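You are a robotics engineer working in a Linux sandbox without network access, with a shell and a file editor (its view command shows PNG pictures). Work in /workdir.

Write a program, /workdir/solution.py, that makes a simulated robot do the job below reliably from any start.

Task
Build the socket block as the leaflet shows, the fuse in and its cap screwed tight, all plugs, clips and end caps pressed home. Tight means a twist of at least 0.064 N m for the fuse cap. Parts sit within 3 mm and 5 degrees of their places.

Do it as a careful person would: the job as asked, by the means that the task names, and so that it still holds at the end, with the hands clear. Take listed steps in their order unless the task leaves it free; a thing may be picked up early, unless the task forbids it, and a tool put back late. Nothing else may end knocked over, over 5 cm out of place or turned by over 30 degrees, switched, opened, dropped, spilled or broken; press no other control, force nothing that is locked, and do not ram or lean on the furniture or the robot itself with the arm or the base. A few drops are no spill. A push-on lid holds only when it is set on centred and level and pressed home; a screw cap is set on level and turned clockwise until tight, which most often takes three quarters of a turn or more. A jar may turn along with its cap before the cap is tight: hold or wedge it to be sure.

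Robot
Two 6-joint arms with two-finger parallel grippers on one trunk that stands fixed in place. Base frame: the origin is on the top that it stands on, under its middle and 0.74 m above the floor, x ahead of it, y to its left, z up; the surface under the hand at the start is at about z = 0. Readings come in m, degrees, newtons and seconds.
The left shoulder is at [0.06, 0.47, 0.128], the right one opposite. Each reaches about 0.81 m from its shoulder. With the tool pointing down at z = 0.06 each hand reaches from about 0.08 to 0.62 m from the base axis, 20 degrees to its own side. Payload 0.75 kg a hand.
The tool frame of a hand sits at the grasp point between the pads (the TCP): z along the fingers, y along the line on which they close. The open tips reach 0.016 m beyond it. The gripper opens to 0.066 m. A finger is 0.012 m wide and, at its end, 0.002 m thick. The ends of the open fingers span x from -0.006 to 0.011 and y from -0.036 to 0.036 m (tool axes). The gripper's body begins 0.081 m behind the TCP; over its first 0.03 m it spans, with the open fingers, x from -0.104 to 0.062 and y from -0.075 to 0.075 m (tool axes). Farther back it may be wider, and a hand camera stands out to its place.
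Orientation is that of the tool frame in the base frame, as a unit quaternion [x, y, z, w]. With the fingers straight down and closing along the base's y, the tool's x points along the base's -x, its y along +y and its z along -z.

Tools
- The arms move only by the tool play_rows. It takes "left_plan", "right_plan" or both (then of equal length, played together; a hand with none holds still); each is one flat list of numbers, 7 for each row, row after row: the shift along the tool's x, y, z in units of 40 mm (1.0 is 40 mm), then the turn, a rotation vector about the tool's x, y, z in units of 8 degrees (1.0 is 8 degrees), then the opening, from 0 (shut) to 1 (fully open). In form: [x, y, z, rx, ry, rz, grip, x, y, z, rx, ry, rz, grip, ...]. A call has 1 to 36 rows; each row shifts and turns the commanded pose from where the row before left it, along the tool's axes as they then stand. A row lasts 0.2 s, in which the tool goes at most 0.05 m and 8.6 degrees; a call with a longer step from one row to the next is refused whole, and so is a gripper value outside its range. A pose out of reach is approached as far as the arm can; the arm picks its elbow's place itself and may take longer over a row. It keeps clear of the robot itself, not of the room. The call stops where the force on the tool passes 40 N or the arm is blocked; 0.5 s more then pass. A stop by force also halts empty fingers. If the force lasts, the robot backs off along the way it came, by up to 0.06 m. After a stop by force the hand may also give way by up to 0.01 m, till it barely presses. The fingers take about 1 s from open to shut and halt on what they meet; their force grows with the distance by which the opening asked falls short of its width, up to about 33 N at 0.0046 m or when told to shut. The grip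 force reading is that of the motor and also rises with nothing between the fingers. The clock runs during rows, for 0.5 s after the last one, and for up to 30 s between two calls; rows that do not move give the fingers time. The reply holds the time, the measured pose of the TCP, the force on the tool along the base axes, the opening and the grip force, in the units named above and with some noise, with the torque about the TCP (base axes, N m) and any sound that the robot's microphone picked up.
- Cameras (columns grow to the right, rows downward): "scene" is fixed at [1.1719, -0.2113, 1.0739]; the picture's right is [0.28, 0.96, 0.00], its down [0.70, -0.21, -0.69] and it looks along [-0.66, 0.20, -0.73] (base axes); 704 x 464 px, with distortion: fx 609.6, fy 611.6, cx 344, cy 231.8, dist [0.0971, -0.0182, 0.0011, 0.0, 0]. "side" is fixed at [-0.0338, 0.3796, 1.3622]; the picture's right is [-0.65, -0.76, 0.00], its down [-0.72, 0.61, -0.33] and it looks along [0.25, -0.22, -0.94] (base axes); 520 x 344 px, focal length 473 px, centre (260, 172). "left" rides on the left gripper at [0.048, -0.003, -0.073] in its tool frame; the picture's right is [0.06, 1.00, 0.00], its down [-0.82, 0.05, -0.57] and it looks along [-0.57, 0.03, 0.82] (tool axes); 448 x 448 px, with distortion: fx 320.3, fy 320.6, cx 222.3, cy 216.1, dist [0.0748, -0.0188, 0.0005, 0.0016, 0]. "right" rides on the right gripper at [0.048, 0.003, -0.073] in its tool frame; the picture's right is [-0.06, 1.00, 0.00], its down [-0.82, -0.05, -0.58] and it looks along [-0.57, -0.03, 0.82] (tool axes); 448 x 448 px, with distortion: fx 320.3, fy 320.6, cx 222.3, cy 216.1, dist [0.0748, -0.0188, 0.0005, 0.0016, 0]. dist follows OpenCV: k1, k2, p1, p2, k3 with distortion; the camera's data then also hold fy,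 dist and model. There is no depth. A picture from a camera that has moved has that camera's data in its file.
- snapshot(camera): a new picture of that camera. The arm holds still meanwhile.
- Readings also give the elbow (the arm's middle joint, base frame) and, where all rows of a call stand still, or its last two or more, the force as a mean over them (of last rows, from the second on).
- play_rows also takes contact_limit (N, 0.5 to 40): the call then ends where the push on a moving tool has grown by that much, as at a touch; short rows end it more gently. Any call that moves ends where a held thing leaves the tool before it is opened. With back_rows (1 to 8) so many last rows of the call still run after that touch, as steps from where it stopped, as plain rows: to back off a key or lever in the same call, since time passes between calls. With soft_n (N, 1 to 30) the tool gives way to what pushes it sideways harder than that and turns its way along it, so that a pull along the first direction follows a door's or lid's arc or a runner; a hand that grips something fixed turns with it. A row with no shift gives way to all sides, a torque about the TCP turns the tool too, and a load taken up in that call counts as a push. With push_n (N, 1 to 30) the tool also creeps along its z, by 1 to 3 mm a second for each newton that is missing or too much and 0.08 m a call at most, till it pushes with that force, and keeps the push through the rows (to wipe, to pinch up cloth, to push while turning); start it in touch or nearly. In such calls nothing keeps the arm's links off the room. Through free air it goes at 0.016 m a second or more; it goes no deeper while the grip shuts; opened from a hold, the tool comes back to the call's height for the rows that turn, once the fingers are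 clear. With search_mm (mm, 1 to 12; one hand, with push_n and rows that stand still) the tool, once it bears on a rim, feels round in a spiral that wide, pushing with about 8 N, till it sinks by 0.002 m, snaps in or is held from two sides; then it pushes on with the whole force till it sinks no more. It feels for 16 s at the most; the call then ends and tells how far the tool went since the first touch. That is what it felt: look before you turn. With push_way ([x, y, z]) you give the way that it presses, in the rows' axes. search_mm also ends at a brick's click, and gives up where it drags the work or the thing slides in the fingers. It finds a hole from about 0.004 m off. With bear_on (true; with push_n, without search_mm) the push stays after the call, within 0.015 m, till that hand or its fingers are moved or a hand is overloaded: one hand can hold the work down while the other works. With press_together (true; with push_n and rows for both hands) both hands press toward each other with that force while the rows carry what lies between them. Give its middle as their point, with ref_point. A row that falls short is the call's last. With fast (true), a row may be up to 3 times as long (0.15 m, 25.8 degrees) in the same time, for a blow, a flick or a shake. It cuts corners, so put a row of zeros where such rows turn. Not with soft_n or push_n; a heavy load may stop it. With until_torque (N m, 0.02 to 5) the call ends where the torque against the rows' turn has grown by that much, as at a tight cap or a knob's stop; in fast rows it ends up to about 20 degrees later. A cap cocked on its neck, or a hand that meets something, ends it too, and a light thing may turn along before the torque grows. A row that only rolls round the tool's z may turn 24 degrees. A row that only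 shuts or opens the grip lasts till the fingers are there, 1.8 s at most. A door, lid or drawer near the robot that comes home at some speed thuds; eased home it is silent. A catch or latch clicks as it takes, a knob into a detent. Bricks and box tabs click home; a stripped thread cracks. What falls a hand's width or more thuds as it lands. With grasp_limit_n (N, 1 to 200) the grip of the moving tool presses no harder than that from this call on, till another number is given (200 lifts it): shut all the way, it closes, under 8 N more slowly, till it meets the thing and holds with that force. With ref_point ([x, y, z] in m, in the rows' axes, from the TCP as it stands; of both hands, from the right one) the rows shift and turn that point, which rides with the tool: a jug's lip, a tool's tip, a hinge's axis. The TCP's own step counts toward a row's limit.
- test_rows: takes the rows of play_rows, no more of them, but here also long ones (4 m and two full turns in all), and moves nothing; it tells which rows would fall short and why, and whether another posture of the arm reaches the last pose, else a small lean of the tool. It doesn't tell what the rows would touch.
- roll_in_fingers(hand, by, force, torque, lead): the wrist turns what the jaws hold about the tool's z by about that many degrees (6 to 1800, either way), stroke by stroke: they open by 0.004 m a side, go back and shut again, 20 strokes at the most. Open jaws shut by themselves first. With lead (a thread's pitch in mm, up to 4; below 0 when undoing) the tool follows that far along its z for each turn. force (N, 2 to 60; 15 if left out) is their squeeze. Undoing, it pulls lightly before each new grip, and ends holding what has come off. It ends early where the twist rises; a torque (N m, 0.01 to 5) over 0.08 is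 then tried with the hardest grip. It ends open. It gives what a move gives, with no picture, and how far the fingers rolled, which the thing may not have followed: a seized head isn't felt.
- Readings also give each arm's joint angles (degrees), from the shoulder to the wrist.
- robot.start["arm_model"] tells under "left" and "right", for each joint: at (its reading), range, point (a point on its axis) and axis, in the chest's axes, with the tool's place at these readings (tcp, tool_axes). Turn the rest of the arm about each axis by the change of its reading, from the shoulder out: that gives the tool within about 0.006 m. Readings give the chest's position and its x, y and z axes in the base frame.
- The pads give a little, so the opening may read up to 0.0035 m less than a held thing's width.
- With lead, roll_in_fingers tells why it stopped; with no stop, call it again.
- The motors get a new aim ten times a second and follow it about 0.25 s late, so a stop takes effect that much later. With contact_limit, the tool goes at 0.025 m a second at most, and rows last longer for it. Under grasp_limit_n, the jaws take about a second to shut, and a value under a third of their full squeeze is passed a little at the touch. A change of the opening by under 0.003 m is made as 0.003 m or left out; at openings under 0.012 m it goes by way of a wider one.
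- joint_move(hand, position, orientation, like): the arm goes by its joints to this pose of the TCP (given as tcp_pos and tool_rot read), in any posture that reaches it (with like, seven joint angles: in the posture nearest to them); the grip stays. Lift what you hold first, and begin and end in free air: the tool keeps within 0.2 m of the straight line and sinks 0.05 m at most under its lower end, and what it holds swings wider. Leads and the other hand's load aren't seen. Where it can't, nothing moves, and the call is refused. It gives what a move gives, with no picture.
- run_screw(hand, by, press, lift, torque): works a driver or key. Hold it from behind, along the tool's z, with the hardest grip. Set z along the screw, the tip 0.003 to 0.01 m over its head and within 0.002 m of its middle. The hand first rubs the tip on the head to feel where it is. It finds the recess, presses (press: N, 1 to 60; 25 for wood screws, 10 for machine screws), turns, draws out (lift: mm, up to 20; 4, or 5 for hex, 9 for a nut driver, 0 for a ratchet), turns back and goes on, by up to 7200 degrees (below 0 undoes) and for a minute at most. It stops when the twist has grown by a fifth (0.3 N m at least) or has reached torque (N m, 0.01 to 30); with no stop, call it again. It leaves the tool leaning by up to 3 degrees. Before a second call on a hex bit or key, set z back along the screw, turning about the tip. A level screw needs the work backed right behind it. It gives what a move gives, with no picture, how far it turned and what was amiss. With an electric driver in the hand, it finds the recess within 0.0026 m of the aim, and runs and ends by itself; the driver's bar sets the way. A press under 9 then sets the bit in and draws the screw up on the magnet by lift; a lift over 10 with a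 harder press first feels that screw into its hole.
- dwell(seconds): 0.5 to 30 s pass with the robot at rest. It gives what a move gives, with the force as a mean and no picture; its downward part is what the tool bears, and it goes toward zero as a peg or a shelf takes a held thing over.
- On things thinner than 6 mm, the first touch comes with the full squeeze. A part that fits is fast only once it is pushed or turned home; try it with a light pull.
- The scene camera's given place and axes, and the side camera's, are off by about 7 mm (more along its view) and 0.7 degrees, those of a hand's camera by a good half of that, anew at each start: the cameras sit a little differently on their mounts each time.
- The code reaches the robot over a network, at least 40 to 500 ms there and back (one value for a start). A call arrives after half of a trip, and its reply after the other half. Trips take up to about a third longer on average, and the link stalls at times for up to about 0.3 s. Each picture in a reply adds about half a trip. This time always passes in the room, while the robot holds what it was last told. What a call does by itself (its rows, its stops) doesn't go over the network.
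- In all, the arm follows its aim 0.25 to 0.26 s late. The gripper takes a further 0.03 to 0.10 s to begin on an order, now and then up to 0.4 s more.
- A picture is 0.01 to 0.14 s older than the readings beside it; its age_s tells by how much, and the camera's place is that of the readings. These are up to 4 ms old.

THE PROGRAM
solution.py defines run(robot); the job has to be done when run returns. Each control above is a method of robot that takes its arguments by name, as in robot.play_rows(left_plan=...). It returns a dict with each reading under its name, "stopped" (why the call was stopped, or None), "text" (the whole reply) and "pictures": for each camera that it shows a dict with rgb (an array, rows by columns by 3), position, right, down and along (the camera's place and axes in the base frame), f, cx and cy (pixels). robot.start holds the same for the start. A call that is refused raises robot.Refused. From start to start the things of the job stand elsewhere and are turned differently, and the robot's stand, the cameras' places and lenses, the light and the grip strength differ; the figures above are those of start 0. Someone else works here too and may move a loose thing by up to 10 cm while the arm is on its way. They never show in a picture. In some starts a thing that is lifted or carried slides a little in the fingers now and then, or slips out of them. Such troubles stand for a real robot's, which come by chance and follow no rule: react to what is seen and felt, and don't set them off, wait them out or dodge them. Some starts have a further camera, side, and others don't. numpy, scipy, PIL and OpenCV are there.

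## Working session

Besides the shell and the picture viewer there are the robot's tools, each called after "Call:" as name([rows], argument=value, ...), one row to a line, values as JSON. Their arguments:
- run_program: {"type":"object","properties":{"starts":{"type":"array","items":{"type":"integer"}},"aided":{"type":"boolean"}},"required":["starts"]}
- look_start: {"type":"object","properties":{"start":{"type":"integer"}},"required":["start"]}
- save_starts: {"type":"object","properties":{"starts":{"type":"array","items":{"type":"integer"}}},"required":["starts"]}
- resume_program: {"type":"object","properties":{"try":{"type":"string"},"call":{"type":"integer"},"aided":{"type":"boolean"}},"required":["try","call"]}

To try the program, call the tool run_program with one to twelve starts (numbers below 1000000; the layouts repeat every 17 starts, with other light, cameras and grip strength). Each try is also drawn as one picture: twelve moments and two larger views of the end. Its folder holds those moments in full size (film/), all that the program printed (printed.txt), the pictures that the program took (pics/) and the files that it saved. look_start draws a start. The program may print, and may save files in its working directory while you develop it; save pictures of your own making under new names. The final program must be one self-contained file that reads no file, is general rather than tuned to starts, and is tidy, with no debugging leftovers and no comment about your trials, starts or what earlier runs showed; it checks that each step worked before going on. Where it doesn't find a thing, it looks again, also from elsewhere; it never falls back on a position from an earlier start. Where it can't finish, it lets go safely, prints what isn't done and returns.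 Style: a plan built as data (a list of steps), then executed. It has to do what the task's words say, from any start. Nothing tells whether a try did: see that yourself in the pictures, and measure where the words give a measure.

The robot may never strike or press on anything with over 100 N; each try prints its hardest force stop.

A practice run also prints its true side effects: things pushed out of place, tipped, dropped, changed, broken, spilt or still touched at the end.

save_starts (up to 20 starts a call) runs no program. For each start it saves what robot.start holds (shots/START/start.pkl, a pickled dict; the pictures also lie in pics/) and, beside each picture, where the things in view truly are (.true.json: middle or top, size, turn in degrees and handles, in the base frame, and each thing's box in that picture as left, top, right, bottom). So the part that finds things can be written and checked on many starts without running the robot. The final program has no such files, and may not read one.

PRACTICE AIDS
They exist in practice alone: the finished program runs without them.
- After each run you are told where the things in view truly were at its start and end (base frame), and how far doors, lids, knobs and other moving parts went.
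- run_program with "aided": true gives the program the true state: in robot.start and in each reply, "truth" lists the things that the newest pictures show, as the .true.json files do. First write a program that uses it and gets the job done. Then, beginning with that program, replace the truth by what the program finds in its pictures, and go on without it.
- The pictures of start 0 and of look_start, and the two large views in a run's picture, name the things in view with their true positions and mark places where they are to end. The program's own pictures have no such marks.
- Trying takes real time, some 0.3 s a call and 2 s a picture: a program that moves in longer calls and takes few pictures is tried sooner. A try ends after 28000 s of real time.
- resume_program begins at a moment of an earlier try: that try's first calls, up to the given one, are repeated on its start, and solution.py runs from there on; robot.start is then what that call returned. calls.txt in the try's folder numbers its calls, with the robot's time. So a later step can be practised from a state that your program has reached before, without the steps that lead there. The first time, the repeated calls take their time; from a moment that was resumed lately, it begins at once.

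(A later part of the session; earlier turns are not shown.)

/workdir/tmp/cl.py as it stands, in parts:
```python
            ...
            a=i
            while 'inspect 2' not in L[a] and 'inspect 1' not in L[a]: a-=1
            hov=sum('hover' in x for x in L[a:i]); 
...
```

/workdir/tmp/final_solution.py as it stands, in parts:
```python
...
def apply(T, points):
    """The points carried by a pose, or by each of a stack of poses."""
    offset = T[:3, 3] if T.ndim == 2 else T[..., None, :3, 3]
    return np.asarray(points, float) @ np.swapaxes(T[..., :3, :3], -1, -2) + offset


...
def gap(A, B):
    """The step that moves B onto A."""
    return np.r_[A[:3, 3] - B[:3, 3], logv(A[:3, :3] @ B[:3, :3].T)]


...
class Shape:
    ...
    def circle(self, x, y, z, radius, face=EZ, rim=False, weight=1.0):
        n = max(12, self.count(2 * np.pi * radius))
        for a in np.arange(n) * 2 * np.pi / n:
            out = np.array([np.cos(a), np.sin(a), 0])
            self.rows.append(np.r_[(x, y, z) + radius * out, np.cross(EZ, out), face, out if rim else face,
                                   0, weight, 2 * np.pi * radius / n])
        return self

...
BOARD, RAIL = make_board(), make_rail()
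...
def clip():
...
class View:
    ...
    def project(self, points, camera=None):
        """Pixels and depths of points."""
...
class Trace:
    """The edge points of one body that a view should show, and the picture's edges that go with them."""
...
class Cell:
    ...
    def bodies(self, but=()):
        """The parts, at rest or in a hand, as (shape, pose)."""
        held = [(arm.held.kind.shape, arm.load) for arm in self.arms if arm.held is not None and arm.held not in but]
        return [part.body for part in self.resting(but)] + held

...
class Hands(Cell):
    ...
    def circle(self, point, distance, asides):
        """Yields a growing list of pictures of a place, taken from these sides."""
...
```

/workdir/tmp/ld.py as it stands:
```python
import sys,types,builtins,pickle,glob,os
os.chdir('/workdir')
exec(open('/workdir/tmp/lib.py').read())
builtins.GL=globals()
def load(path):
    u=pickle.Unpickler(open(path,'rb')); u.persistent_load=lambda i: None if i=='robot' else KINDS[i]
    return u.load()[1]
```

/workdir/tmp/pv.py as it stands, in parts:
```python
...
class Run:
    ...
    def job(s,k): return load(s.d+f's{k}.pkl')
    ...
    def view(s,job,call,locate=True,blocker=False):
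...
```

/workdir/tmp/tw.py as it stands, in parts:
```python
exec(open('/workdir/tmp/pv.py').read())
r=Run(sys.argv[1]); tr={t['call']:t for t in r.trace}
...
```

View /workdir/tmp/a.png

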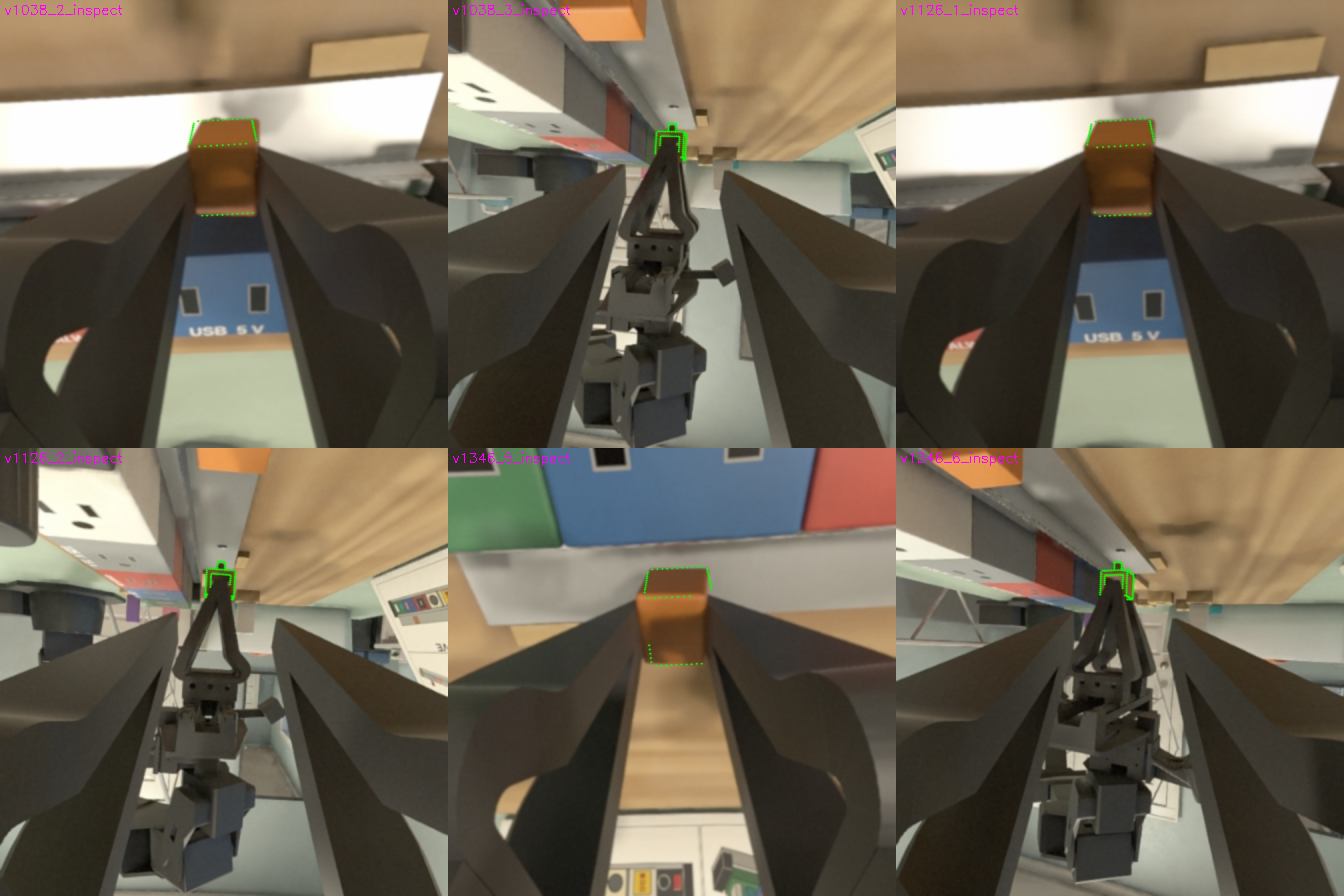

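```bash
cd /workdir; sed -n 1,100p src/c_models.py; cat src/e_calib.py
```

```text
# ---------------------------------------------------------------- the kit

BOARD_TOP, FLOOR, LIPS = 10.0, 18.0, 31.5
FUSE_STORED, FUSE_SEATED = shift(60, -375, 28), shift(10.2, 0, 20)


def make_board():
    board = Shape(2.5).box((-109.7, -419.5, 0), (209.4, 419.5, BOARD_TOP), weight=0.6, foot=0)
    board.box((-31.9, -234.9, BOARD_TOP), (31.9, -170.2, FLOOR), foot=0)
    board.box((-31.9, 170, BOARD_TOP), (31.9, 181.9, 16.1), foot=0)
    for x, y in itertools.product((-40.1, 60.9), (-142.9, 107.1)):
        board.box((x, y, BOARD_TOP), (x + 10, y + 35.8, 16.1), foot=0)
    holders = (((-65, -5), -375, 13.9, 13.9, 20.2, 4.3, 4.3), ((60,), -375, 11.9, 11.9, 26.2, 3.9, 3.9),
               ((-75, -20, 35, 90), -300, 16.9, 12.9, 26.2, 6.9, 4.6), ((-55, 40), 265, 25.9, 14, 20.2, 15.8, 4.8),
               ((-60, 25, 110), 355, 23, 23, 33.2, 9.5, 9.5))
    for xs, y, half_x, half_y, top, hole_x, hole_y in holders:
        for x in xs:
            board.box((x - half_x, y - half_y, BOARD_TOP), (x + half_x, y + half_y, top), foot=0)
            board.rect(x - hole_x, x + hole_x, y - hole_y, y + hole_y, top)
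    return board.done()


def make_rail():
    rail = Shape(2.5).box((-28.8, -168.9, BOARD_TOP), (28.8, 168.9, FLOOR), foot=0)
    rail.box((28.8, -150.4, BOARD_TOP), (60.1, 150.4, FLOOR + 0.2), foot=0)
    for side in (-1, 1):
        lip, wall = sorted((21.4 * side, 28.8 * side)), sorted((25.8 * side, 28.8 * side))
        rail.rect(*lip, -150.4, 150.4, LIPS).block((lip[0], -150.4, LIPS - 3), (lip[1], 150.4, LIPS))
        rail.block((wall[0], -150.4, BOARD_TOP), (wall[1], 150.4, LIPS))
        rail.rect(-15.5, 15.5, 160 * side - 4.4, 160 * side + 4.4, FLOOR)
        rail.circle(47, 75 * side, FLOOR + 0.2, 3.9)
    return rail.done()


BOARD, RAIL = make_board(), make_rail()
TABLE = Solid(corners((-368, -658, -1), (420, 566, 0)))


@functools.lru_cache(maxsize=None)
def make_gripper(width, sweep=0.0):
    """The fingers, the body, the camera and the wrist in the tool's frame; the fingers may open by sweep a side."""
    solids = []
    for side in (-1, 1):
        for z0, z1 in ((16, -14), (-14, -81)):
            solids.append(Solid([(x0 + (x1 - x0) * f, side * (width / 2 + (y0 + (y1 - y0) * f)), z)
                                 for x0, x1 in ((-2.5, -38), (8.3, 27.5)) for y0, y1 in ((0, 0), (2.2 + sweep, 42 + sweep))
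                                 for z in (z0, z1) for f in [(16 - z) / 97]]))
    return solids + [Solid(corners(*box)) for box in (((-104, -75, -135), (62, 75, -81)), ((34, -22, -90), (66, 22, -64)),
                                                      ((-50, -50, -235), (50, 50, -135)))]


class Hand:
    """A gripper as a body that hides what lies behind it."""
    reach = 260.0

    def __init__(self, width):
        self.solids = make_gripper(round(width))

    def entry(self, points, eye):
        best = np.full(len(points), np.inf)
        for solid in self.solids:
            slope = (points - eye) @ solid.planes[:, :3].T
            t = -(solid.planes @ np.r_[eye, 1]) / np.where(np.abs(slope) < 1e-9, 1e-9, slope)
            near, far = np.where(slope < 0, t, 0).max(1), np.where(slope < 0, np.inf, t).min(1)
            best = np.where(near < far, np.minimum(best, near), best)
        return best


def make_surroundings():
    """The leaflet on its stand and the basket, in the board's frame."""
    leaflet = [(x, y, z) for xs in ((220, 366), (420, 420)) for y in (-212, 212) for x, z in zip(xs, (0, 280))]
    basket = [(x, y, z) for x in (8, 400) for ys in ((-760, -760), (-473, -468)) for y, z in zip(ys, (0, 102))]
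    return [Solid(leaflet), Solid(basket)]


def make_robot_feet():
    """The arms' plates and columns and the camera pole, in the base frame."""
    solids = [Solid(corners((-45, -55, 0), (80, 55, 45))), Solid(corners((-35, -40, 0), (65, 40, 700)))]
    for y in (-470, 470):
        for radius, top in ((114, 22), (70, 175)):
            rim = [(60 + radius * np.cos(a), y + radius * np.sin(a)) for a in np.radians(np.arange(22.5, 360, 45))]
            solids.append(Solid([(*p, z) for p in rim for z in (0, top)]))
    return solids


SURROUNDINGS, ROBOT_FEET = make_surroundings(), make_robot_feet()
CUBE_TURNS = [R for R in (np.eye(3)[list(order)] * signs for order in itertools.permutations(range(3))
                          for signs in itertools.product((1, -1), repeat=3)) if np.linalg.det(R) > 0]
HALF_TURN = rot(EZ, 180)


class Kind:
    """A sort of part. Its frame lies in the middle of its body, with z up as it stands in the finished block.

    half: half sizes of the body. same: turns that change nothing. tip: the length of what goes into its seat.
    mark: bright and dark points on its top or bottom. jaws: the axes along which it can be pinched.
    """



# ---------------------------------------------------------------- calibration

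class Trouble(Exception):
    """A step did not go as planned."""


class Slip(Trouble):
    """A part has left the fingers, or moved between them."""


class Calibration:
    """A Kalman filter for the gap between what the arms read and where the cameras see them.

    Each arm has joint offsets, the give of its joints under load, a step of its tool and a step of its base.
    """
    SIGMAS = np.array([2.5] * 6 + [0, 0.1, 0.1, 0.3, 0.3, 0] + [1, 1, 1, 0.4, 0.4, 0.4] + [1.5, 1.5, 1.5, 0.3, 0.3, 0.3])
    NOISE = spread(0.25, 0.25, 0.25, 0.07, 0.07, 0.07)

    def __init__(self, base):
        self.base = base
        self.state = np.zeros((2, len(self.SIGMAS)))
        self.forget()

    def forget(self):
        """Keeps the estimate as a first guess, but no longer trusts it."""
        self.cov = np.diag(np.tile(self.SIGMAS, 2) ** 2)
        self.loosen(12, 1.0, 1.0)

    def loosen(self, slide, twist, height=0.0):
        """Allows for a move of the board."""
        n = len(self.SIGMAS)
        common = np.zeros((2 * n, 6))
        common[n - 6:n] = common[-6:] = np.eye(6)
        self.cov += common @ spread(slide, slide, height, 0, 0, twist) @ common.T

    def frames(self, x):
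        return pose(rotv(x[21:]), x[18:21]) @ self.base, pose(rotv(x[15:18]), x[12:15])

    def place(self, arm, q, x=None):
        """Where the tool truly is at these joint readings."""
        x = self.state[arm.index] if x is None else x
        base, tool = self.frames(x)
        return base @ arm.chain.forward(q + x[:6] + x[6:12] * arm.chain.loads(q))[0] @ tool

    def solve(self, arm, T):
        """The joint readings at which the tool truly is at T."""
        x = self.state[arm.index]
        base, tool = self.frames(x)
        q = arm.chain.inverse(inv(base) @ T @ inv(tool)) - x[:6]
        return q - x[6:12] * arm.chain.loads(q - x[6:12] * arm.chain.loads(q))

    def camera(self, arm, q):
        """The camera's expected pose as a node, and how that changes with the state."""
        x = self.state[arm.index]
        T = self.place(arm, q) @ arm.mount
        H = np.zeros((6,) + self.state.shape)
        for k, step in enumerate(0.01 * np.eye(len(x))):
            H[:, arm.index, k] = 100 * gap(self.place(arm, q, x + step) @ arm.mount, T)
        H = H.reshape(6, -1)
        return Node(T, H @ self.cov @ H.T + self.NOISE), H

    def learn(self, node, H):
        """Takes in a camera's node after it was fitted to its picture."""
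        gain = self.cov @ H.T @ node.info
        self.state += (gain @ gap(node.T, node.prior)).reshape(self.state.shape)
        self.cov -= gain @ (inv(node.info) - node.cov) @ gain.T


def finger_edges(side):
    edges = Shape(1.0)
    outline = [(13.6, 14 * side, -12), (8, 2 * side, 16)], [(8, 0, 16), (-1.9, 0, 16)], [(-1.9, 0, 16), (-20.3, 5.05 * side, -35)]
    for a, b in outline:
        edges.edge(a, b, EX - EZ)
    return edges.done()


def find_mount(view, given, width):
    """The hand camera's true place on its gripper, from the outline of the open fingers."""
    fingers = [(finger_edges(side), Node(shift(0, side * width / 2))) for side in (-1, 1)]
    cov = spread(4, 3, 5, 0.25, 0.25, 0.25)
    dark = copy.copy(view)
    lit = np.repeat(view.image.max(2)[:, :, None] > 82, 3, 2)
    dark.image = cv2.GaussianBlur(200 * lit.astype(np.float32), (0, 0), 1.0)
    tries = [Node(shift(*offset) @ given, cov, given) for offset in itertools.product((-4, 0, 4), repeat=3)]
    for node in tries:
        fit([(dark, node, *finger) for finger in fingers], (20, 14, 10, 7, 4))
    node = Node(max(tries, key=lambda n: n.support).T, cov, given)
    fit([(view, node, *finger) for finger in fingers], (4, 3, 2, 2))
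    return node


def find_base(view):
    """The base frame's pose in the board's frame, from the scene camera's picture."""
    guesses, maps = [], edge_maps(view, 16)
    for x, y, yaw in itertools.product(range(250, 400, 45), range(-120, 200, 40), (-6, -3, 0, 3, 6)):
        camera = inv(shift(x, y) @ turn(EZ, yaw)) @ view.read
        traces = [Trace(view, camera, shape, np.eye(4)) for shape in (BOARD, RAIL)]
        for merit, offset in best_shifts(maps, traces, 16):
            view.pose = camera
            middle = view.project(np.zeros((1, 3)))[0]
            guesses.append((merit, shift(*-view.at_height(middle + offset, 0)[0]) @ camera))
    tries = []
    for _, camera in sorted(guesses, key=lambda g: -g[0])[:8]:
        cov = carried(spread(20, 20, 1, 0.1, 0.1, 3), np.zeros(3), camera[:3, 3]) + spread(8, 8, 8, 0.7, 0.7, 0.7)
        tries.append(Node(camera, cov))
        fit([(view, tries[-1], shape, Node(np.eye(4))) for shape in (BOARD, RAIL)], (8, 6, 4, 3, 2))
    view.pose = max(tries, key=lambda n: n.support).T
    board = view.read @ inv(view.pose)
    x, y, _ = board[:3, 3]
    return inv(shift(x, y) @ turn(EZ, heading(board[:3, 0])))
```

```bash
cd /workdir; cat src/h_cell.py; cat src/d_view.py
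```

```text
# ---------------------------------------------------------------- the work cell: seeing and moving

# Where the left camera looks (x, y) and which way it faces; the right one mirrors that.
SURVEY = ((180, 420, 150), (120, 180, 120), (-120, 180, 90), (0, 180, 60), (-60, 300, 0), (-120, 90, 0), (0, 420, -60),
          (180, 420, -90), (-120, 420, -90), (60, 150, -90), (120, 300, -180))
RAIL_PLAY = np.array([1.6, 1.4, 0.6])


@functools.lru_cache(maxsize=None)
def gripper_skin(width, sweep=0.0):
    """Points on the gripper, and the room that each needs beyond the fingertips'."""
    solids = make_gripper(width, sweep)
    spacings = (4, 13, 4, 13, 22, 18, 40)
    skins = [solid.skin(spacing) for solid, spacing in zip(solids, spacings)]
    return np.concatenate(skins), np.concatenate([np.full(len(s), min(0.4 * (d - 4), 7)) for s, d in zip(skins, spacings)])


class Part:
    """One part of the kit: T is its pose where it rests, grasp the tool's pose in its frame while it is held.

    leads tells how strongly the pictures so far speak against each other way round that it might lie.
    It is placed once it is in its slot, and fast once it is home there.
    """

    def __init__(self, name):
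        self.name, self.kind = name, KINDS[name]
        self.T = self.grasp = self.last = self.carrier = self.place = None
        self.placed = self.fast = False
        self.leads = np.zeros(len(self.kind.lookalikes))
        self.failures, self.retries, self.turned = [], 0, 0

    @property
    def body(self):
        return self.kind.shape, self.T

    def solids(self):
        return [solid.at(self.T) for solid in self.kind.shape.solids]

    def lose(self, T):
        """Notes that the part was last at T and is no longer known to be anywhere."""
        self.last, self.T, self.leads = T[:3, 3], None, 0 * self.leads
        self.placed = self.fast = False


class Cell:
    """Both arms, and what is known of the table."""

    def __init__(self, robot):
        self.robot = robot
        self.calibration = Calibration(find_base(View(robot.start["pictures"]["scene"])))
        self.arms = [Arm(robot, hand, self.calibration) for hand in HANDS]
        self.arms[0].partner, self.arms[1].partner = self.arms[::-1]
        self.rail = np.eye(4)
        self.parts, self.surveys = [], 0
        self.white = dict.fromkeys(HANDS)

    @property
    def clutter(self):
        return SURROUNDINGS + [solid.at(self.arms[0].base) for solid in ROBOT_FEET]

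    def resting(self, but=()):
        return [part for part in self.parts if part.T is not None and part not in but]

    def obstacles(self, arm=None, but=()):
        """All that stands on the table, and the other arm if one is named."""
        solids = BOARD.solids + [solid.at(self.rail) for solid in RAIL.solids] + self.clutter
        return sum((part.solids() for part in self.resting(but)), solids + (arm.partner.solids() if arm else []))

    def bodies(self, but=()):
        """The parts, at rest or in a hand, as (shape, pose)."""
        held = [(arm.held.kind.shape, arm.load) for arm in self.arms if arm.held is not None and arm.held not in but]
        return [part.body for part in self.resting(but)] + held

    def room(self, arm, path, solids):
        """The clearance of the hand and its load at each of the joint angles."""
        points, pad = gripper_skin(round(max(arm.width, arm.opening)))
        if arm.held is not None:
            load = apply(inv(arm.held.grasp), arm.held.kind.skin)
            points, pad = np.r_[points, load], np.r_[pad, np.zeros(len(load))]
        return np.where(arm.chain.allows(path), (clearance(apply(arm.place(path), points), solids) - pad).min(-1), -1)

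    def detours(self, arm, tools, many):
        """Yields stops to go by between two poses of the tool, the plainest first."""
        yield []
        for lift in (25, 60, 110, 170):
            a, b = (arm.solve(shift(z=tools[:, 2, 3].max() + lift - T[2, 3]) @ T) for T in tools)
            yield from ([a], [b], [a, b])
        (a, b), rest = arm.solve(tools @ shift(z=-60)), self.rest(arm)
        yield from ([a], [b], [a, b], [rest], [a, rest], [rest, b], [a, rest, b])
        for steps in np.random.default_rng(0).uniform((-90, -90, 0), (90, 90, 150), (150 * many, 2, 3)):
            yield [arm.solve(shift(*step) @ T @ shift(z=-25)) for step, T in zip(steps, tools)]

    def route(self, arm, goal, margin=14, many=False):
        """Stops of a free way from the arm's joints to the goal's, or None."""
        solids = self.obstacles(arm)
        ends = np.array([arm.q, goal])
        tools = arm.place(ends)
        wanted = np.minimum(self.room(arm, ends, solids) - 1, margin)
        for vias in self.detours(arm, tools, many):
            stops = [arm.q, *vias, goal]
            if not np.isnan(stops).any():
                path = arm.spaced(stops, 16, 7)
                away = np.linalg.norm(arm.place(path)[:, None, :3, 3] - tools[:, :3, 3], axis=2)
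                if (self.room(arm, path, solids) > np.minimum((wanted + 0.15 * away).min(1), margin)).all():
                    return stops
        return None

    def travel(self, arm, goal, still=1):
        """Takes an arm to joint angles through free air; the other arm makes way if it can."""
        if np.isnan(goal).any():
            raise Trouble(f"the {arm.hand} arm does not reach")
        for _ in range(2):
            if arm.calls > 10:
                arm.regain_aim()
            stops, other = self.route(arm, goal), arm.partner
            if stops is None and not other.parked and other.held is None and self.route(other, self.rest(other)):
                self.park(other)
                stops = self.route(arm, goal)
            stops = stops or self.route(arm, goal, 14, True) or self.route(arm, goal, 5, True)
            if stops is None:
                raise Trouble(f"no free way for the {arm.hand} arm")
            if arm.follow(arm.spaced(stops), still):
                raise Trouble(f"the {arm.hand} arm met something")
            if np.abs(arm.q - goal).max() < 4:
                return
            log("ADRIFT", arm.hand, arm.q - goal)
            arm.calls = np.inf
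        raise Trouble(f"the {arm.hand} arm does not get where it is sent")

    def rest(self, arm):
        return np.array([-22.0 * arm.side, -88, 80, 0, 98, 0])

    def park(self, arm):
        if not arm.parked:
            self.travel(arm, self.rest(arm), 0)
            arm.parked = True

    def register(self, view, guess=None, wide=False):
        """Fits the picture's camera to the board and the rail, from what the readings lead one to expect."""
        node, H = self.calibration.camera(view.arm, view.q)
        blockers = self.bodies()
        if wide:
            guess = find_camera(view, node.T, node.cov, [(BOARD, np.eye(4)), (RAIL, self.rail)], blockers).T
        node.T = node.T if guess is None else guess
        node.rail = Node(self.rail, spread(0.4, 0.4, 0.01, 0.01, 0.01, 0.12))
        fit([(view, node, BOARD, Node(np.eye(4))), (view, node, RAIL, node.rail)], (6, 4, 3, 2), blockers)
        error = gap(node.T, node.prior)
        node.surprise = float(np.sqrt(error @ node.info @ error))
        node.trusted = node.support > 25 and node.share > 0.45 and node.surprise < 6
        return node, H

    def recapture(self, view):
        """Registers a picture on the guess that the board has been pushed; None if that does not explain it."""
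        cov = self.calibration.cov.copy()
        self.calibration.loosen(8, 1.0)
        node, H = self.register(view, wide=True)
        log("recapture", node, gap(node.T, node.prior))
        if node.trusted and node.share > 0.6:
            return node, H
        self.calibration.cov = cov
        return None

    def locate(self, view, guess=None):
        """Sets the picture's camera pose, and learns from it."""
        node, H = self.register(view)
        if guess is not None:
            node = max(node, self.register(view, guess)[0], key=lambda n: n.support * n.trusted)
        elif node.expected > 150 and not node.trusted:
            node, H = self.recapture(view) or (node, H)
        if node.trusted:
            self.calibration.learn(node, H)
        if node.trusted and guess is None and node.rail.share > 0.5:
            x, y, yaw = np.clip(gap(node.rail.T, np.eye(4))[[0, 1, 5]], -RAIL_PLAY, RAIL_PLAY)
            self.rail = shift(x, y) @ turn(EZ, yaw)
        view.node, view.pose = node, node.T if node.trusted else node.prior
        return view

    def develop(self, view):
        upper_arms = [arm.links(view.q if arm is view.arm else arm.q)[0] for arm in self.arms]
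        self.white[view.arm.hand] = paint(view, self.rail, self.clutter + upper_arms, self.white[view.arm.hand])
        return view

    def calibrate(self, views):
        """Finds the arms' errors from pictures of which no camera pose is known yet, the clearest first."""
        found = [(view, self.register(view, wide=True)[0]) for view in views]
        found.sort(key=lambda pair: -pair[1].share * min(pair[1].support, 300))
        for view, node in found:
            self.locate(view, node.T)
        for _ in range(2):
            self.calibration.forget()
            for view, _ in found:
                self.locate(view, view.pose)

    def sights(self, arm, point, distance, leans):
        """Joint angles that show the point above the fingertips, with the ways that the camera faces and the tool's leans."""
        ray = apply(arm.mount, distance * unit(np.array([0, -0.28, 1])))
        bearings, leans = np.array(list(itertools.product(range(-180, 180, 10), leans))).T
        T = np.tile(np.eye(4), (len(leans), 1, 1))
        T[:, :3, :3] = spins(2, bearings) @ spins(1, -leans) @ DOWN
        T[:, :3, 3] = point - T[:, :3, :3] @ ray
        q = arm.solve(T)
        reached = ~np.isnan(q).any(1)
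        return q[reached], bearings[reached], leans[reached]

    def look_from(self, arm, choices):
        """A picture from the first of these joint angles that is free, or None."""
        solids = self.obstacles(arm)
        for q in itertools.islice((q for q in choices if self.room(arm, q, solids) > 14), 25):
            if self.route(arm, q) is not None:
                self.travel(arm, q, 2)
                return arm.snap()
        return None

    def look(self, arm, point, distance, bearing, lean=0):
        arm.opening = OPEN
        q, bearings, leans = self.sights(arm, np.asarray(point, float), distance, (0, 15, -15, 30, 45))
        return self.look_from(arm, q[np.argsort(np.abs(wrap(bearings - bearing)) + 3 * np.abs(leans - lean))])

    def survey(self):
        """Pictures of the whole table from both hands, each time from other sides."""
        views, aside = [], (0, 35, -35)[self.surveys % 3]
        self.surveys += 1
        for arm in self.arms:
            self.park(arm.partner)
            looks = [self.look(arm, (x, y * arm.side, BOARD_TOP), 340, (bearing + aside) * arm.side, -15) for x, y, bearing in SURVEY]
            views += filter(None, looks)
            self.park(arm)
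        self.calibrate(views)
        return [self.develop(view) for view in views]

    def seek(self, part, views):
        found = search(part.kind, views, self.bodies([part]))
        part.T = found.T if found and found.quality > 1.3 else None

    def find_all(self, parts, views):
        """Seeks each part, and fits it anew once its neighbours are known; one that lies inside another is sought again."""
        for part in parts:
            self.seek(part, views)
        for k, part in enumerate(parts):
            if part.T is None or intrudes(part.kind, part.T, self.bodies(parts[k:])):
                self.seek(part, views)
            if part.T is not None:
                known = self.bodies([part])
                evidences = clearest([Evidence(view, part.kind.colour, known) for view in views], part.T[:3, 3], norm(part.kind.half), 8)
                part.T = identify(part.kind, part.T, evidences, [*known, (BOARD, np.eye(4))]).T


# ---------------------------------------------------------------- pictures and fitting

class View:
    """One picture, its lens, and the best estimate of its camera's pose."""

    def __init__(self, picture):
        self.image = cv2.GaussianBlur(np.asarray(picture["rgb"]).astype(np.float32), (0, 0), 0.6)
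        self.height, self.width = self.image.shape[:2]
        self.f = np.array([picture["f"], picture.get("fy", picture["f"])], float)
        self.centre = np.array([picture["cx"], picture["cy"]], float)
        self.dist = np.array(picture.get("dist", np.zeros(5)), float)
        u, _, vt = np.linalg.svd(np.c_[picture["right"], picture["down"], picture["along"]])
        self.read = pose(u @ vt, 1000 * np.array(picture["position"], float))
        self.pose = self.read
        self.free = np.zeros((self.height, self.width), np.uint8)
        self.free[3:-3, 3:-3] = 1
        self.spots, self.blockers = None, []

    def project(self, points, camera=None):
        """Pixels and depths of points."""
        camera = self.pose if camera is None else camera
        local = (points - camera[:3, 3]) @ camera[:3, :3]
        depth = np.maximum(local[..., 2], 1.0)
        x, y = local[..., 0] / depth, local[..., 1] / depth
        k1, k2, p1, p2 = self.dist[:4]
        r2 = np.minimum(x * x + y * y, 1.5)
        k = 1 + r2 * (k1 + k2 * r2)
        xy = np.clip(x * y, -1, 1)
        u = x * k + 2 * p1 * xy + p2 * (r2 + 2 * np.minimum(x * x, 1.5))
        v = y * k + 2 * p2 * xy + p1 * (r2 + 2 * np.minimum(y * y, 1.5))
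        return np.stack([u, v], -1) * self.f + self.centre, depth

    def rays(self, pixels):
        K = np.array([[self.f[0], 0, self.centre[0]], [0, self.f[1], self.centre[1]], [0, 0, 1]])
        flat = cv2.undistortPoints(np.asarray(pixels, float).reshape(-1, 1, 2), K, self.dist)[:, 0]
        return np.c_[flat, np.ones(len(flat))] @ self.pose[:3, :3].T

    def at_height(self, pixels, z):
        d = self.rays(pixels)
        return self.pose[:3, 3] + d * ((z - self.pose[2, 3]) / np.minimum(d[:, 2], -1e-3))[:, None]

    def shows(self, pixels):
        """Which pixels lie in the picture and clear of the fingers."""
        u = np.clip(np.round(pixels[..., 0]), 0, self.width - 1).astype(int)
        v = np.clip(np.round(pixels[..., 1]), 0, self.height - 1).astype(int)
        return self.free[v, u] > 0

    def mask_fingers(self, mount, width):
        outline = np.array([(8, 0, 16), (8, 2, 16), (13.6, 14, -12), (15, 80, -12), (-40, 80, -50), (-27.5, 7, -55), (-1.9, 0, 16)])
        for side in (-1, 1):
            points = (outline + (0, width / 2, 0)) * (1, side, 1)
            dense = np.concatenate([np.linspace(a, b, 8) for a, b in zip(points, np.roll(points, -1, 0))])
            polygon = np.round(self.project(dense, mount)[0]).astype(np.int32)
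            cv2.fillPoly(self.free, [polygon], 0)
            cv2.polylines(self.free, [polygon], True, 0, 7)

    def sample(self, pixels, image=None):
        pixels = np.asarray(pixels, np.float32)
        flat = pixels.reshape(-1, 2)
        rows = -(-len(flat) // 512)
        padded = np.zeros((rows * 512, 2), np.float32)
        padded[:len(flat)] = flat
        out = cv2.remap(self.image if image is None else image, padded.reshape(rows, 512, 2), None,
                        cv2.INTER_LINEAR, borderMode=cv2.BORDER_REPLICATE)
        return out.reshape(rows * 512, -1)[:len(flat)].reshape(pixels.shape[:-1] + out.shape[2:])


class Trace:
    """The edge points of one body that a view should show, and the picture's edges that go with them."""

    def __init__(self, view, camera, shape, T, blockers=()):
        eye = camera[:3, 3]
        local, weight, outward = shape.facing(apply(inv(T), eye))
        points = apply(T, local)
        pixels, depth = view.project(points, camera)
        keep = np.flatnonzero((weight > 0) & (depth > 20) & view.shows(pixels))
        keep = keep[~hidden(points[keep], eye, [(shape, T), *blockers, *view.blockers])]
        along = view.project(points[keep] + 0.1 * shape.t[keep] @ T[:3, :3].T, camera)[0] - pixels[keep]
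        size = np.linalg.norm(along, axis=1) * 10 * shape.length[keep]
        self.view, self.index, self.local, self.pixels = view, keep, local[keep], pixels[keep]
        self.along = unit(along)
        self.normal = self.along[:, ::-1] * (1, -1)
        self.weight = weight[keep] * np.minimum(size / 5, 1.5)
        outer = view.project(points[keep] + 0.1 * outward[keep] @ T[:3, :3].T, camera)[0] - self.pixels
        self.normal[(outer * self.normal).sum(1) < 0] *= -1
        self.offset = self.strength = np.zeros(len(keep))

    def search(self, span):
        """Finds the likeliest edge within span pixels along each point's normal."""
        if not len(self.index):
            return self
        steps = np.arange(-span - 2, span + 3, dtype=float)
        line = self.pixels[:, None, :] + steps[None, :, None] * self.normal[:, None, :]
        taps = line[:, :, None, :] + np.array([-1.6, 0, 1.6])[:, None] * self.along[:, None, None, :]
        profile = self.view.sample(taps).mean(2)
        slope = np.linalg.norm(profile[:, 2:] - profile[:, :-2], axis=2)
        contrast = slope / (profile[:, 1:-1].mean(2) + 60) * self.view.shows(line[:, 1:-1])
        mid, before, after = slope[:, 1:-1], slope[:, :-2], slope[:, 2:]
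        peak = (mid >= before) & (mid > after) & (contrast[:, 1:-1] > 0.03)
        merit = np.minimum(contrast[:, 1:-1], 0.3) ** 0.6 * np.exp(-0.5 * (steps[2:-2] / (0.6 * span)) ** 2) * peak
        rows, best = np.arange(len(merit)), merit.argmax(1)
        a, b, c = before[rows, best], mid[rows, best], after[rows, best]
        self.offset = steps[2:-2][best] + np.clip(0.5 * (a - c) / np.minimum(a - 2 * b + c, -1e-6), -0.5, 0.5)
        self.strength = np.clip(contrast[rows, best + 1] / 0.12, 0, 1) * peak[rows, best]
        return self

    def equations(self, camera, T):
        """Misses in pixels, and their change with a step of the body and with one of the camera."""
        points = apply(T, self.local)
        pixels, depth = self.view.project(points, camera)
        miss = ((pixels - self.pixels) * self.normal).sum(1) - self.offset
        flat = (pixels - self.view.centre) / self.view.f
        g = np.c_[self.normal, -(self.normal * flat).sum(1)] * (self.view.f[0] / depth)[:, None] @ camera[:3, :3].T
        by_body = np.c_[g, np.radians(np.cross(points - T[:3, 3], g))]
        by_camera = -np.c_[g, np.radians(np.cross(points - camera[:3, 3], g))]
        return miss, by_body, by_camera

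    def support(self, tolerance=1.2):
        """The length of edge that the picture confirms, in points of weight one."""
        return float((self.weight * np.minimum(1, 2 * self.strength) * np.exp(-0.5 * (self.offset / tolerance) ** 2)).sum())


def spread(*sigmas):
    return np.diag(np.square(np.array(sigmas, float)))


def carried(cov, source, target):
    """The covariance of a step about the point source, as one about the point target."""
    M = np.eye(6)
    M[:3, 3:] = np.radians(np.cross(np.eye(3), target - source)).T
    return M @ cov @ M.T


class Node:
    """A pose that a fit may change: it starts at its prior, and without a covariance it is fixed."""

    def __init__(self, T, cov=None, prior=None):
        self.T, self.cov = T, cov
        self.prior = T if prior is None else prior
        self.info = None if cov is None else np.linalg.inv(cov)
        self.support = self.expected = 0.0

    @property
    def share(self):
        return self.support / max(self.expected, 1.0)


def fit(terms, spans=(8, 5, 3, 2), blockers=()):
    """Lays the edges of bodies on those in pictures. A term is (view, camera node, shape, body node)."""
    nodes = list({id(n): n for term in terms for n in (term[1], term[3]) if n.info is not None}.values())
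    slot = {id(n): slice(6 * i, 6 * i + 6) for i, n in enumerate(nodes)}
    H = np.eye(6 * len(nodes))
    for span in (*spans, None):
        traces = []
        for view, camera, shape, body in terms:
            others = [(s, b.T) for v, _, s, b in terms if v is view and s is not shape]
            traces.append(Trace(view, camera.T, shape, body.T, [*others, *blockers]).search(span or 3))
        for scale in (0.7, 0.4, 0.3) if span and nodes else ():
            H, b = np.zeros_like(H), np.zeros(len(H))
            for node in nodes:
                s = slot[id(node)]
                H[s, s] += node.info
                b[s] += node.info @ gap(node.prior, node.T)
            for trace, (_, camera, _, body) in zip(traces, terms):
                miss, by_body, by_camera = trace.equations(camera.T, body.T)
                w = trace.weight * trace.strength / (1 + (miss / (scale * span)) ** 2) ** 2 / (0.6 + 0.1 * span * span)
                moving = [(slot[id(n)], J) for n, J in ((body, by_body), (camera, by_camera)) if id(n) in slot]
                for s, J in moving:
                    b[s] -= J.T @ (w * miss)
                    for s2, J2 in moving:
                        H[s, s2] += (J.T * w) @ J2
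            step = np.linalg.solve(H, b)
            for node in nodes:
                node.T = moved(node.T, step[slot[id(node)]])
    cov = np.linalg.inv(H)
    for node in {id(n): n for term in terms for n in (term[1], term[3])}.values():
        mine = [t for t, term in zip(traces, terms) if node is term[1] or node is term[3]]
        node.support, node.expected = sum(t.support() for t in mine), sum(t.weight.sum() for t in mine)
        if id(node) in slot:
            node.cov = cov[slot[id(node)], slot[id(node)]]


def edge_maps(view, border):
    """Edge contrast of the picture in eight directions, widened for a coarse search, with an empty border."""
    image = cv2.GaussianBlur(view.image, (0, 0), 0.8)
    gx, gy = cv2.Sobel(image, -1, 1, 0) / 4, cv2.Sobel(image, -1, 0, 1) / 4
    xx, xy, yy = (gx * gx).sum(2), (gx * gy).sum(2), (gy * gy).sum(2)
    contrast = np.minimum(np.sqrt(xx + yy) / (image.mean(2) + 60), 0.2) / 0.2
    direction = np.arctan2(2 * xy, xx - yy)
    maps = []
    for k in range(8):
        layer = contrast * np.maximum(np.cos(direction - k * np.pi / 4), 0) ** 3 * view.free
        layer = cv2.GaussianBlur(cv2.dilate(layer.astype(np.float32), np.ones((3, 3))), (0, 0), 1.2)
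        maps.append(np.pad((layer - 0.7 * cv2.blur(layer, (25, 25))) * view.free, border))
    return np.array(maps)


def best_shifts(maps, traces, radius, count=1):
    """The shifts in pixels that best lay the traces on edge maps with a border of that radius, as (merit, shift)."""
    pixels, normal, weight = (np.concatenate([getattr(t, k) for t in traces]) for k in ("pixels", "normal", "weight"))
    if weight.sum() < 5:
        return []
    layer = np.round(np.arctan2(normal[:, 1], normal[:, 0]) * 8 / np.pi).astype(int) % 8
    total = np.zeros((2 * radius + 1, 2 * radius + 1), np.float32)
    for (u, v), k, w in zip(np.round(pixels).astype(int), layer, weight):
        total += w * maps[k, v:v + 2 * radius + 1, u:u + 2 * radius + 1]
    out = []
    for _ in range(count):
        v, u = np.unravel_index(total.argmax(), total.shape)
        out.append((float(total[v, u] / weight.sum()), np.array([u - radius, v - radius], float)))
        cv2.circle(total, (int(u), int(v)), 6, -1e3, -1)
    return out


def find_camera(view, camera, cov, bodies, blockers=()):
    """The camera's pose from fixed bodies, searched widely round a guess."""
    guesses, maps = [], edge_maps(view, 60)
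    for roll, lift in itertools.product((-5, -2.5, 0, 2.5, 5), (-12, 0, 12)):
        trial = shift(z=lift) @ camera @ turn(EZ, roll)
        traces = [Trace(view, trial, s, T, [b for b in [*bodies, *blockers] if b[0] is not s]) for s, T in bodies]
        for merit, (du, dv) in best_shifts(maps, traces, 60, 2):
            guesses.append((merit, trial @ pose(rotv(np.degrees([dv, -du, 0]) / (1.15 * view.f[0])))))
    best = Node(camera, cov)
    for _, guess in sorted(guesses, key=lambda g: -g[0])[:5]:
        node = Node(guess, cov, camera)
        fit([(view, node, s, Node(T)) for s, T in bodies], (10, 7, 5, 3), blockers)
        if node.support > best.support:
            best = node
    return best
```

```bash
cd /workdir; export OMP_NUM_THREADS=1; cat > tmp/cl1.py <<'EOF'
exec(open('/workdir/tmp/pv.py').read())
r=Run('034_start79'); job=r.job(10)
print([c for c in r.pics if 1030<c<1050 or 1120<c<1128 or 1226<c<1233 or 1340<c<1348])
ims=[]
for c in [c for c in r.pics if 980<c<1350]:
    if any(l.startswith(f'[{c}]') and 'inspect 1' in l and '<cam' not in l for l in r.log): continue
    v=r.view(job,c)
    if c in (1037,1038,1036,1124,1125,1126,1229,1230,1231,1344,1345,1346):
        print(c,v.arm.hand,v.node,'rail',v.node.rail.share,v.node.rail.expected,gap(job.rail,np.eye(4))[[0,1,5]].round(2), gap(v.node.T,v.node.prior).round(2))
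        im=cv2.imread(r.pics[c]); S=2
        im=cv2.resize(im,None,fx=S,fy=S,interpolation=cv2.INTER_CUBIC)
        for sh,T in ((BOARD,np.eye(4)),(RAIL,job.rail)):
            t=Trace(v,v.pose,sh,T,job.bodies())
            for p in t.pixels: cv2.circle(im,tuple(int(round(x)) for x in (p+0.5)*S-0.5),1,(0,255,0) if sh is BOARD else (0,0,255),-1)
        p=v.project(apply(job.rail,np.array([[47,-75,18.2]])))[0][0]*S
        x,y=int(np.clip(p[0]-224,0,448)),int(np.clip(p[1]-224,0,448))
        ims.append(im[y:y+448,x:x+448].copy()); cv2.putText(ims[-1],str(c),(4,14),0,0.5,(255,0,255),1)
while len(ims)%4: ims.append(ims[0]*0)
cv2.imwrite('/workdir/tmp/a.png',np.vstack([np.hstack(ims[i:i+4]) for i in range(0,len(ims),4)]))
EOF
python3 tmp/cl1.py
```

```text
[1034, 1037, 1038, 1049, 1125, 1126, 1230, 1231, 1345, 1346]
1037 left <cam 0.76/255 ok> rail 0.7973736852130356 160.02345833552863 [-0.62  0.81  0.08] [-0.09  0.02  0.1   0.09  0.06 -0.  ]
1038 right <cam 0.80/233 ok> rail 0.7413000406870303 160.96232814591042 [-0.77  0.77  0.02] [ 0.18 -0.15  0.24 -0.03  0.02  0.03]
1125 left <cam 0.83/237 ok> rail 0.8886282037915433 134.75542520015858 [-0.55  0.8  -0.04] [-0.15 -0.01  0.08  0.03  0.03  0.  ]
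1126 right <cam 0.76/232 ok> rail 0.6723385336963605 160.4067056477314 [-0.73  0.85 -0.03] [ 0.33 -0.06  0.18 -0.01 -0.    0.01]
1230 left <cam 0.82/347 ok> rail 0.8175423096640062 221.0704607012641 [-0.79  0.94  0.04] [-0.01 -0.05 -0.21  0.   -0.02 -0.04]
1231 right <cam 0.80/227 ok> rail 0.7300952062396963 156.8940815162619 [-0.75  0.89  0.02] [ 0.14 -0.31  0.31 -0.06  0.01  0.03]
1345 left <cam 0.79/304 ok> rail 0.7533642964801898 195.15020537581913 [-0.75  0.89 -0.04] [-0.08 -0.04  0.05  0.07  0.03 -0.01]
1346 right <cam 0.76/177 ok> rail 0.7573193632503483 149.188412497473 [-0.95  1.19 -0.06] [ 0.18 -0.17 -0.07 -0.04  0.04  0.01]
```

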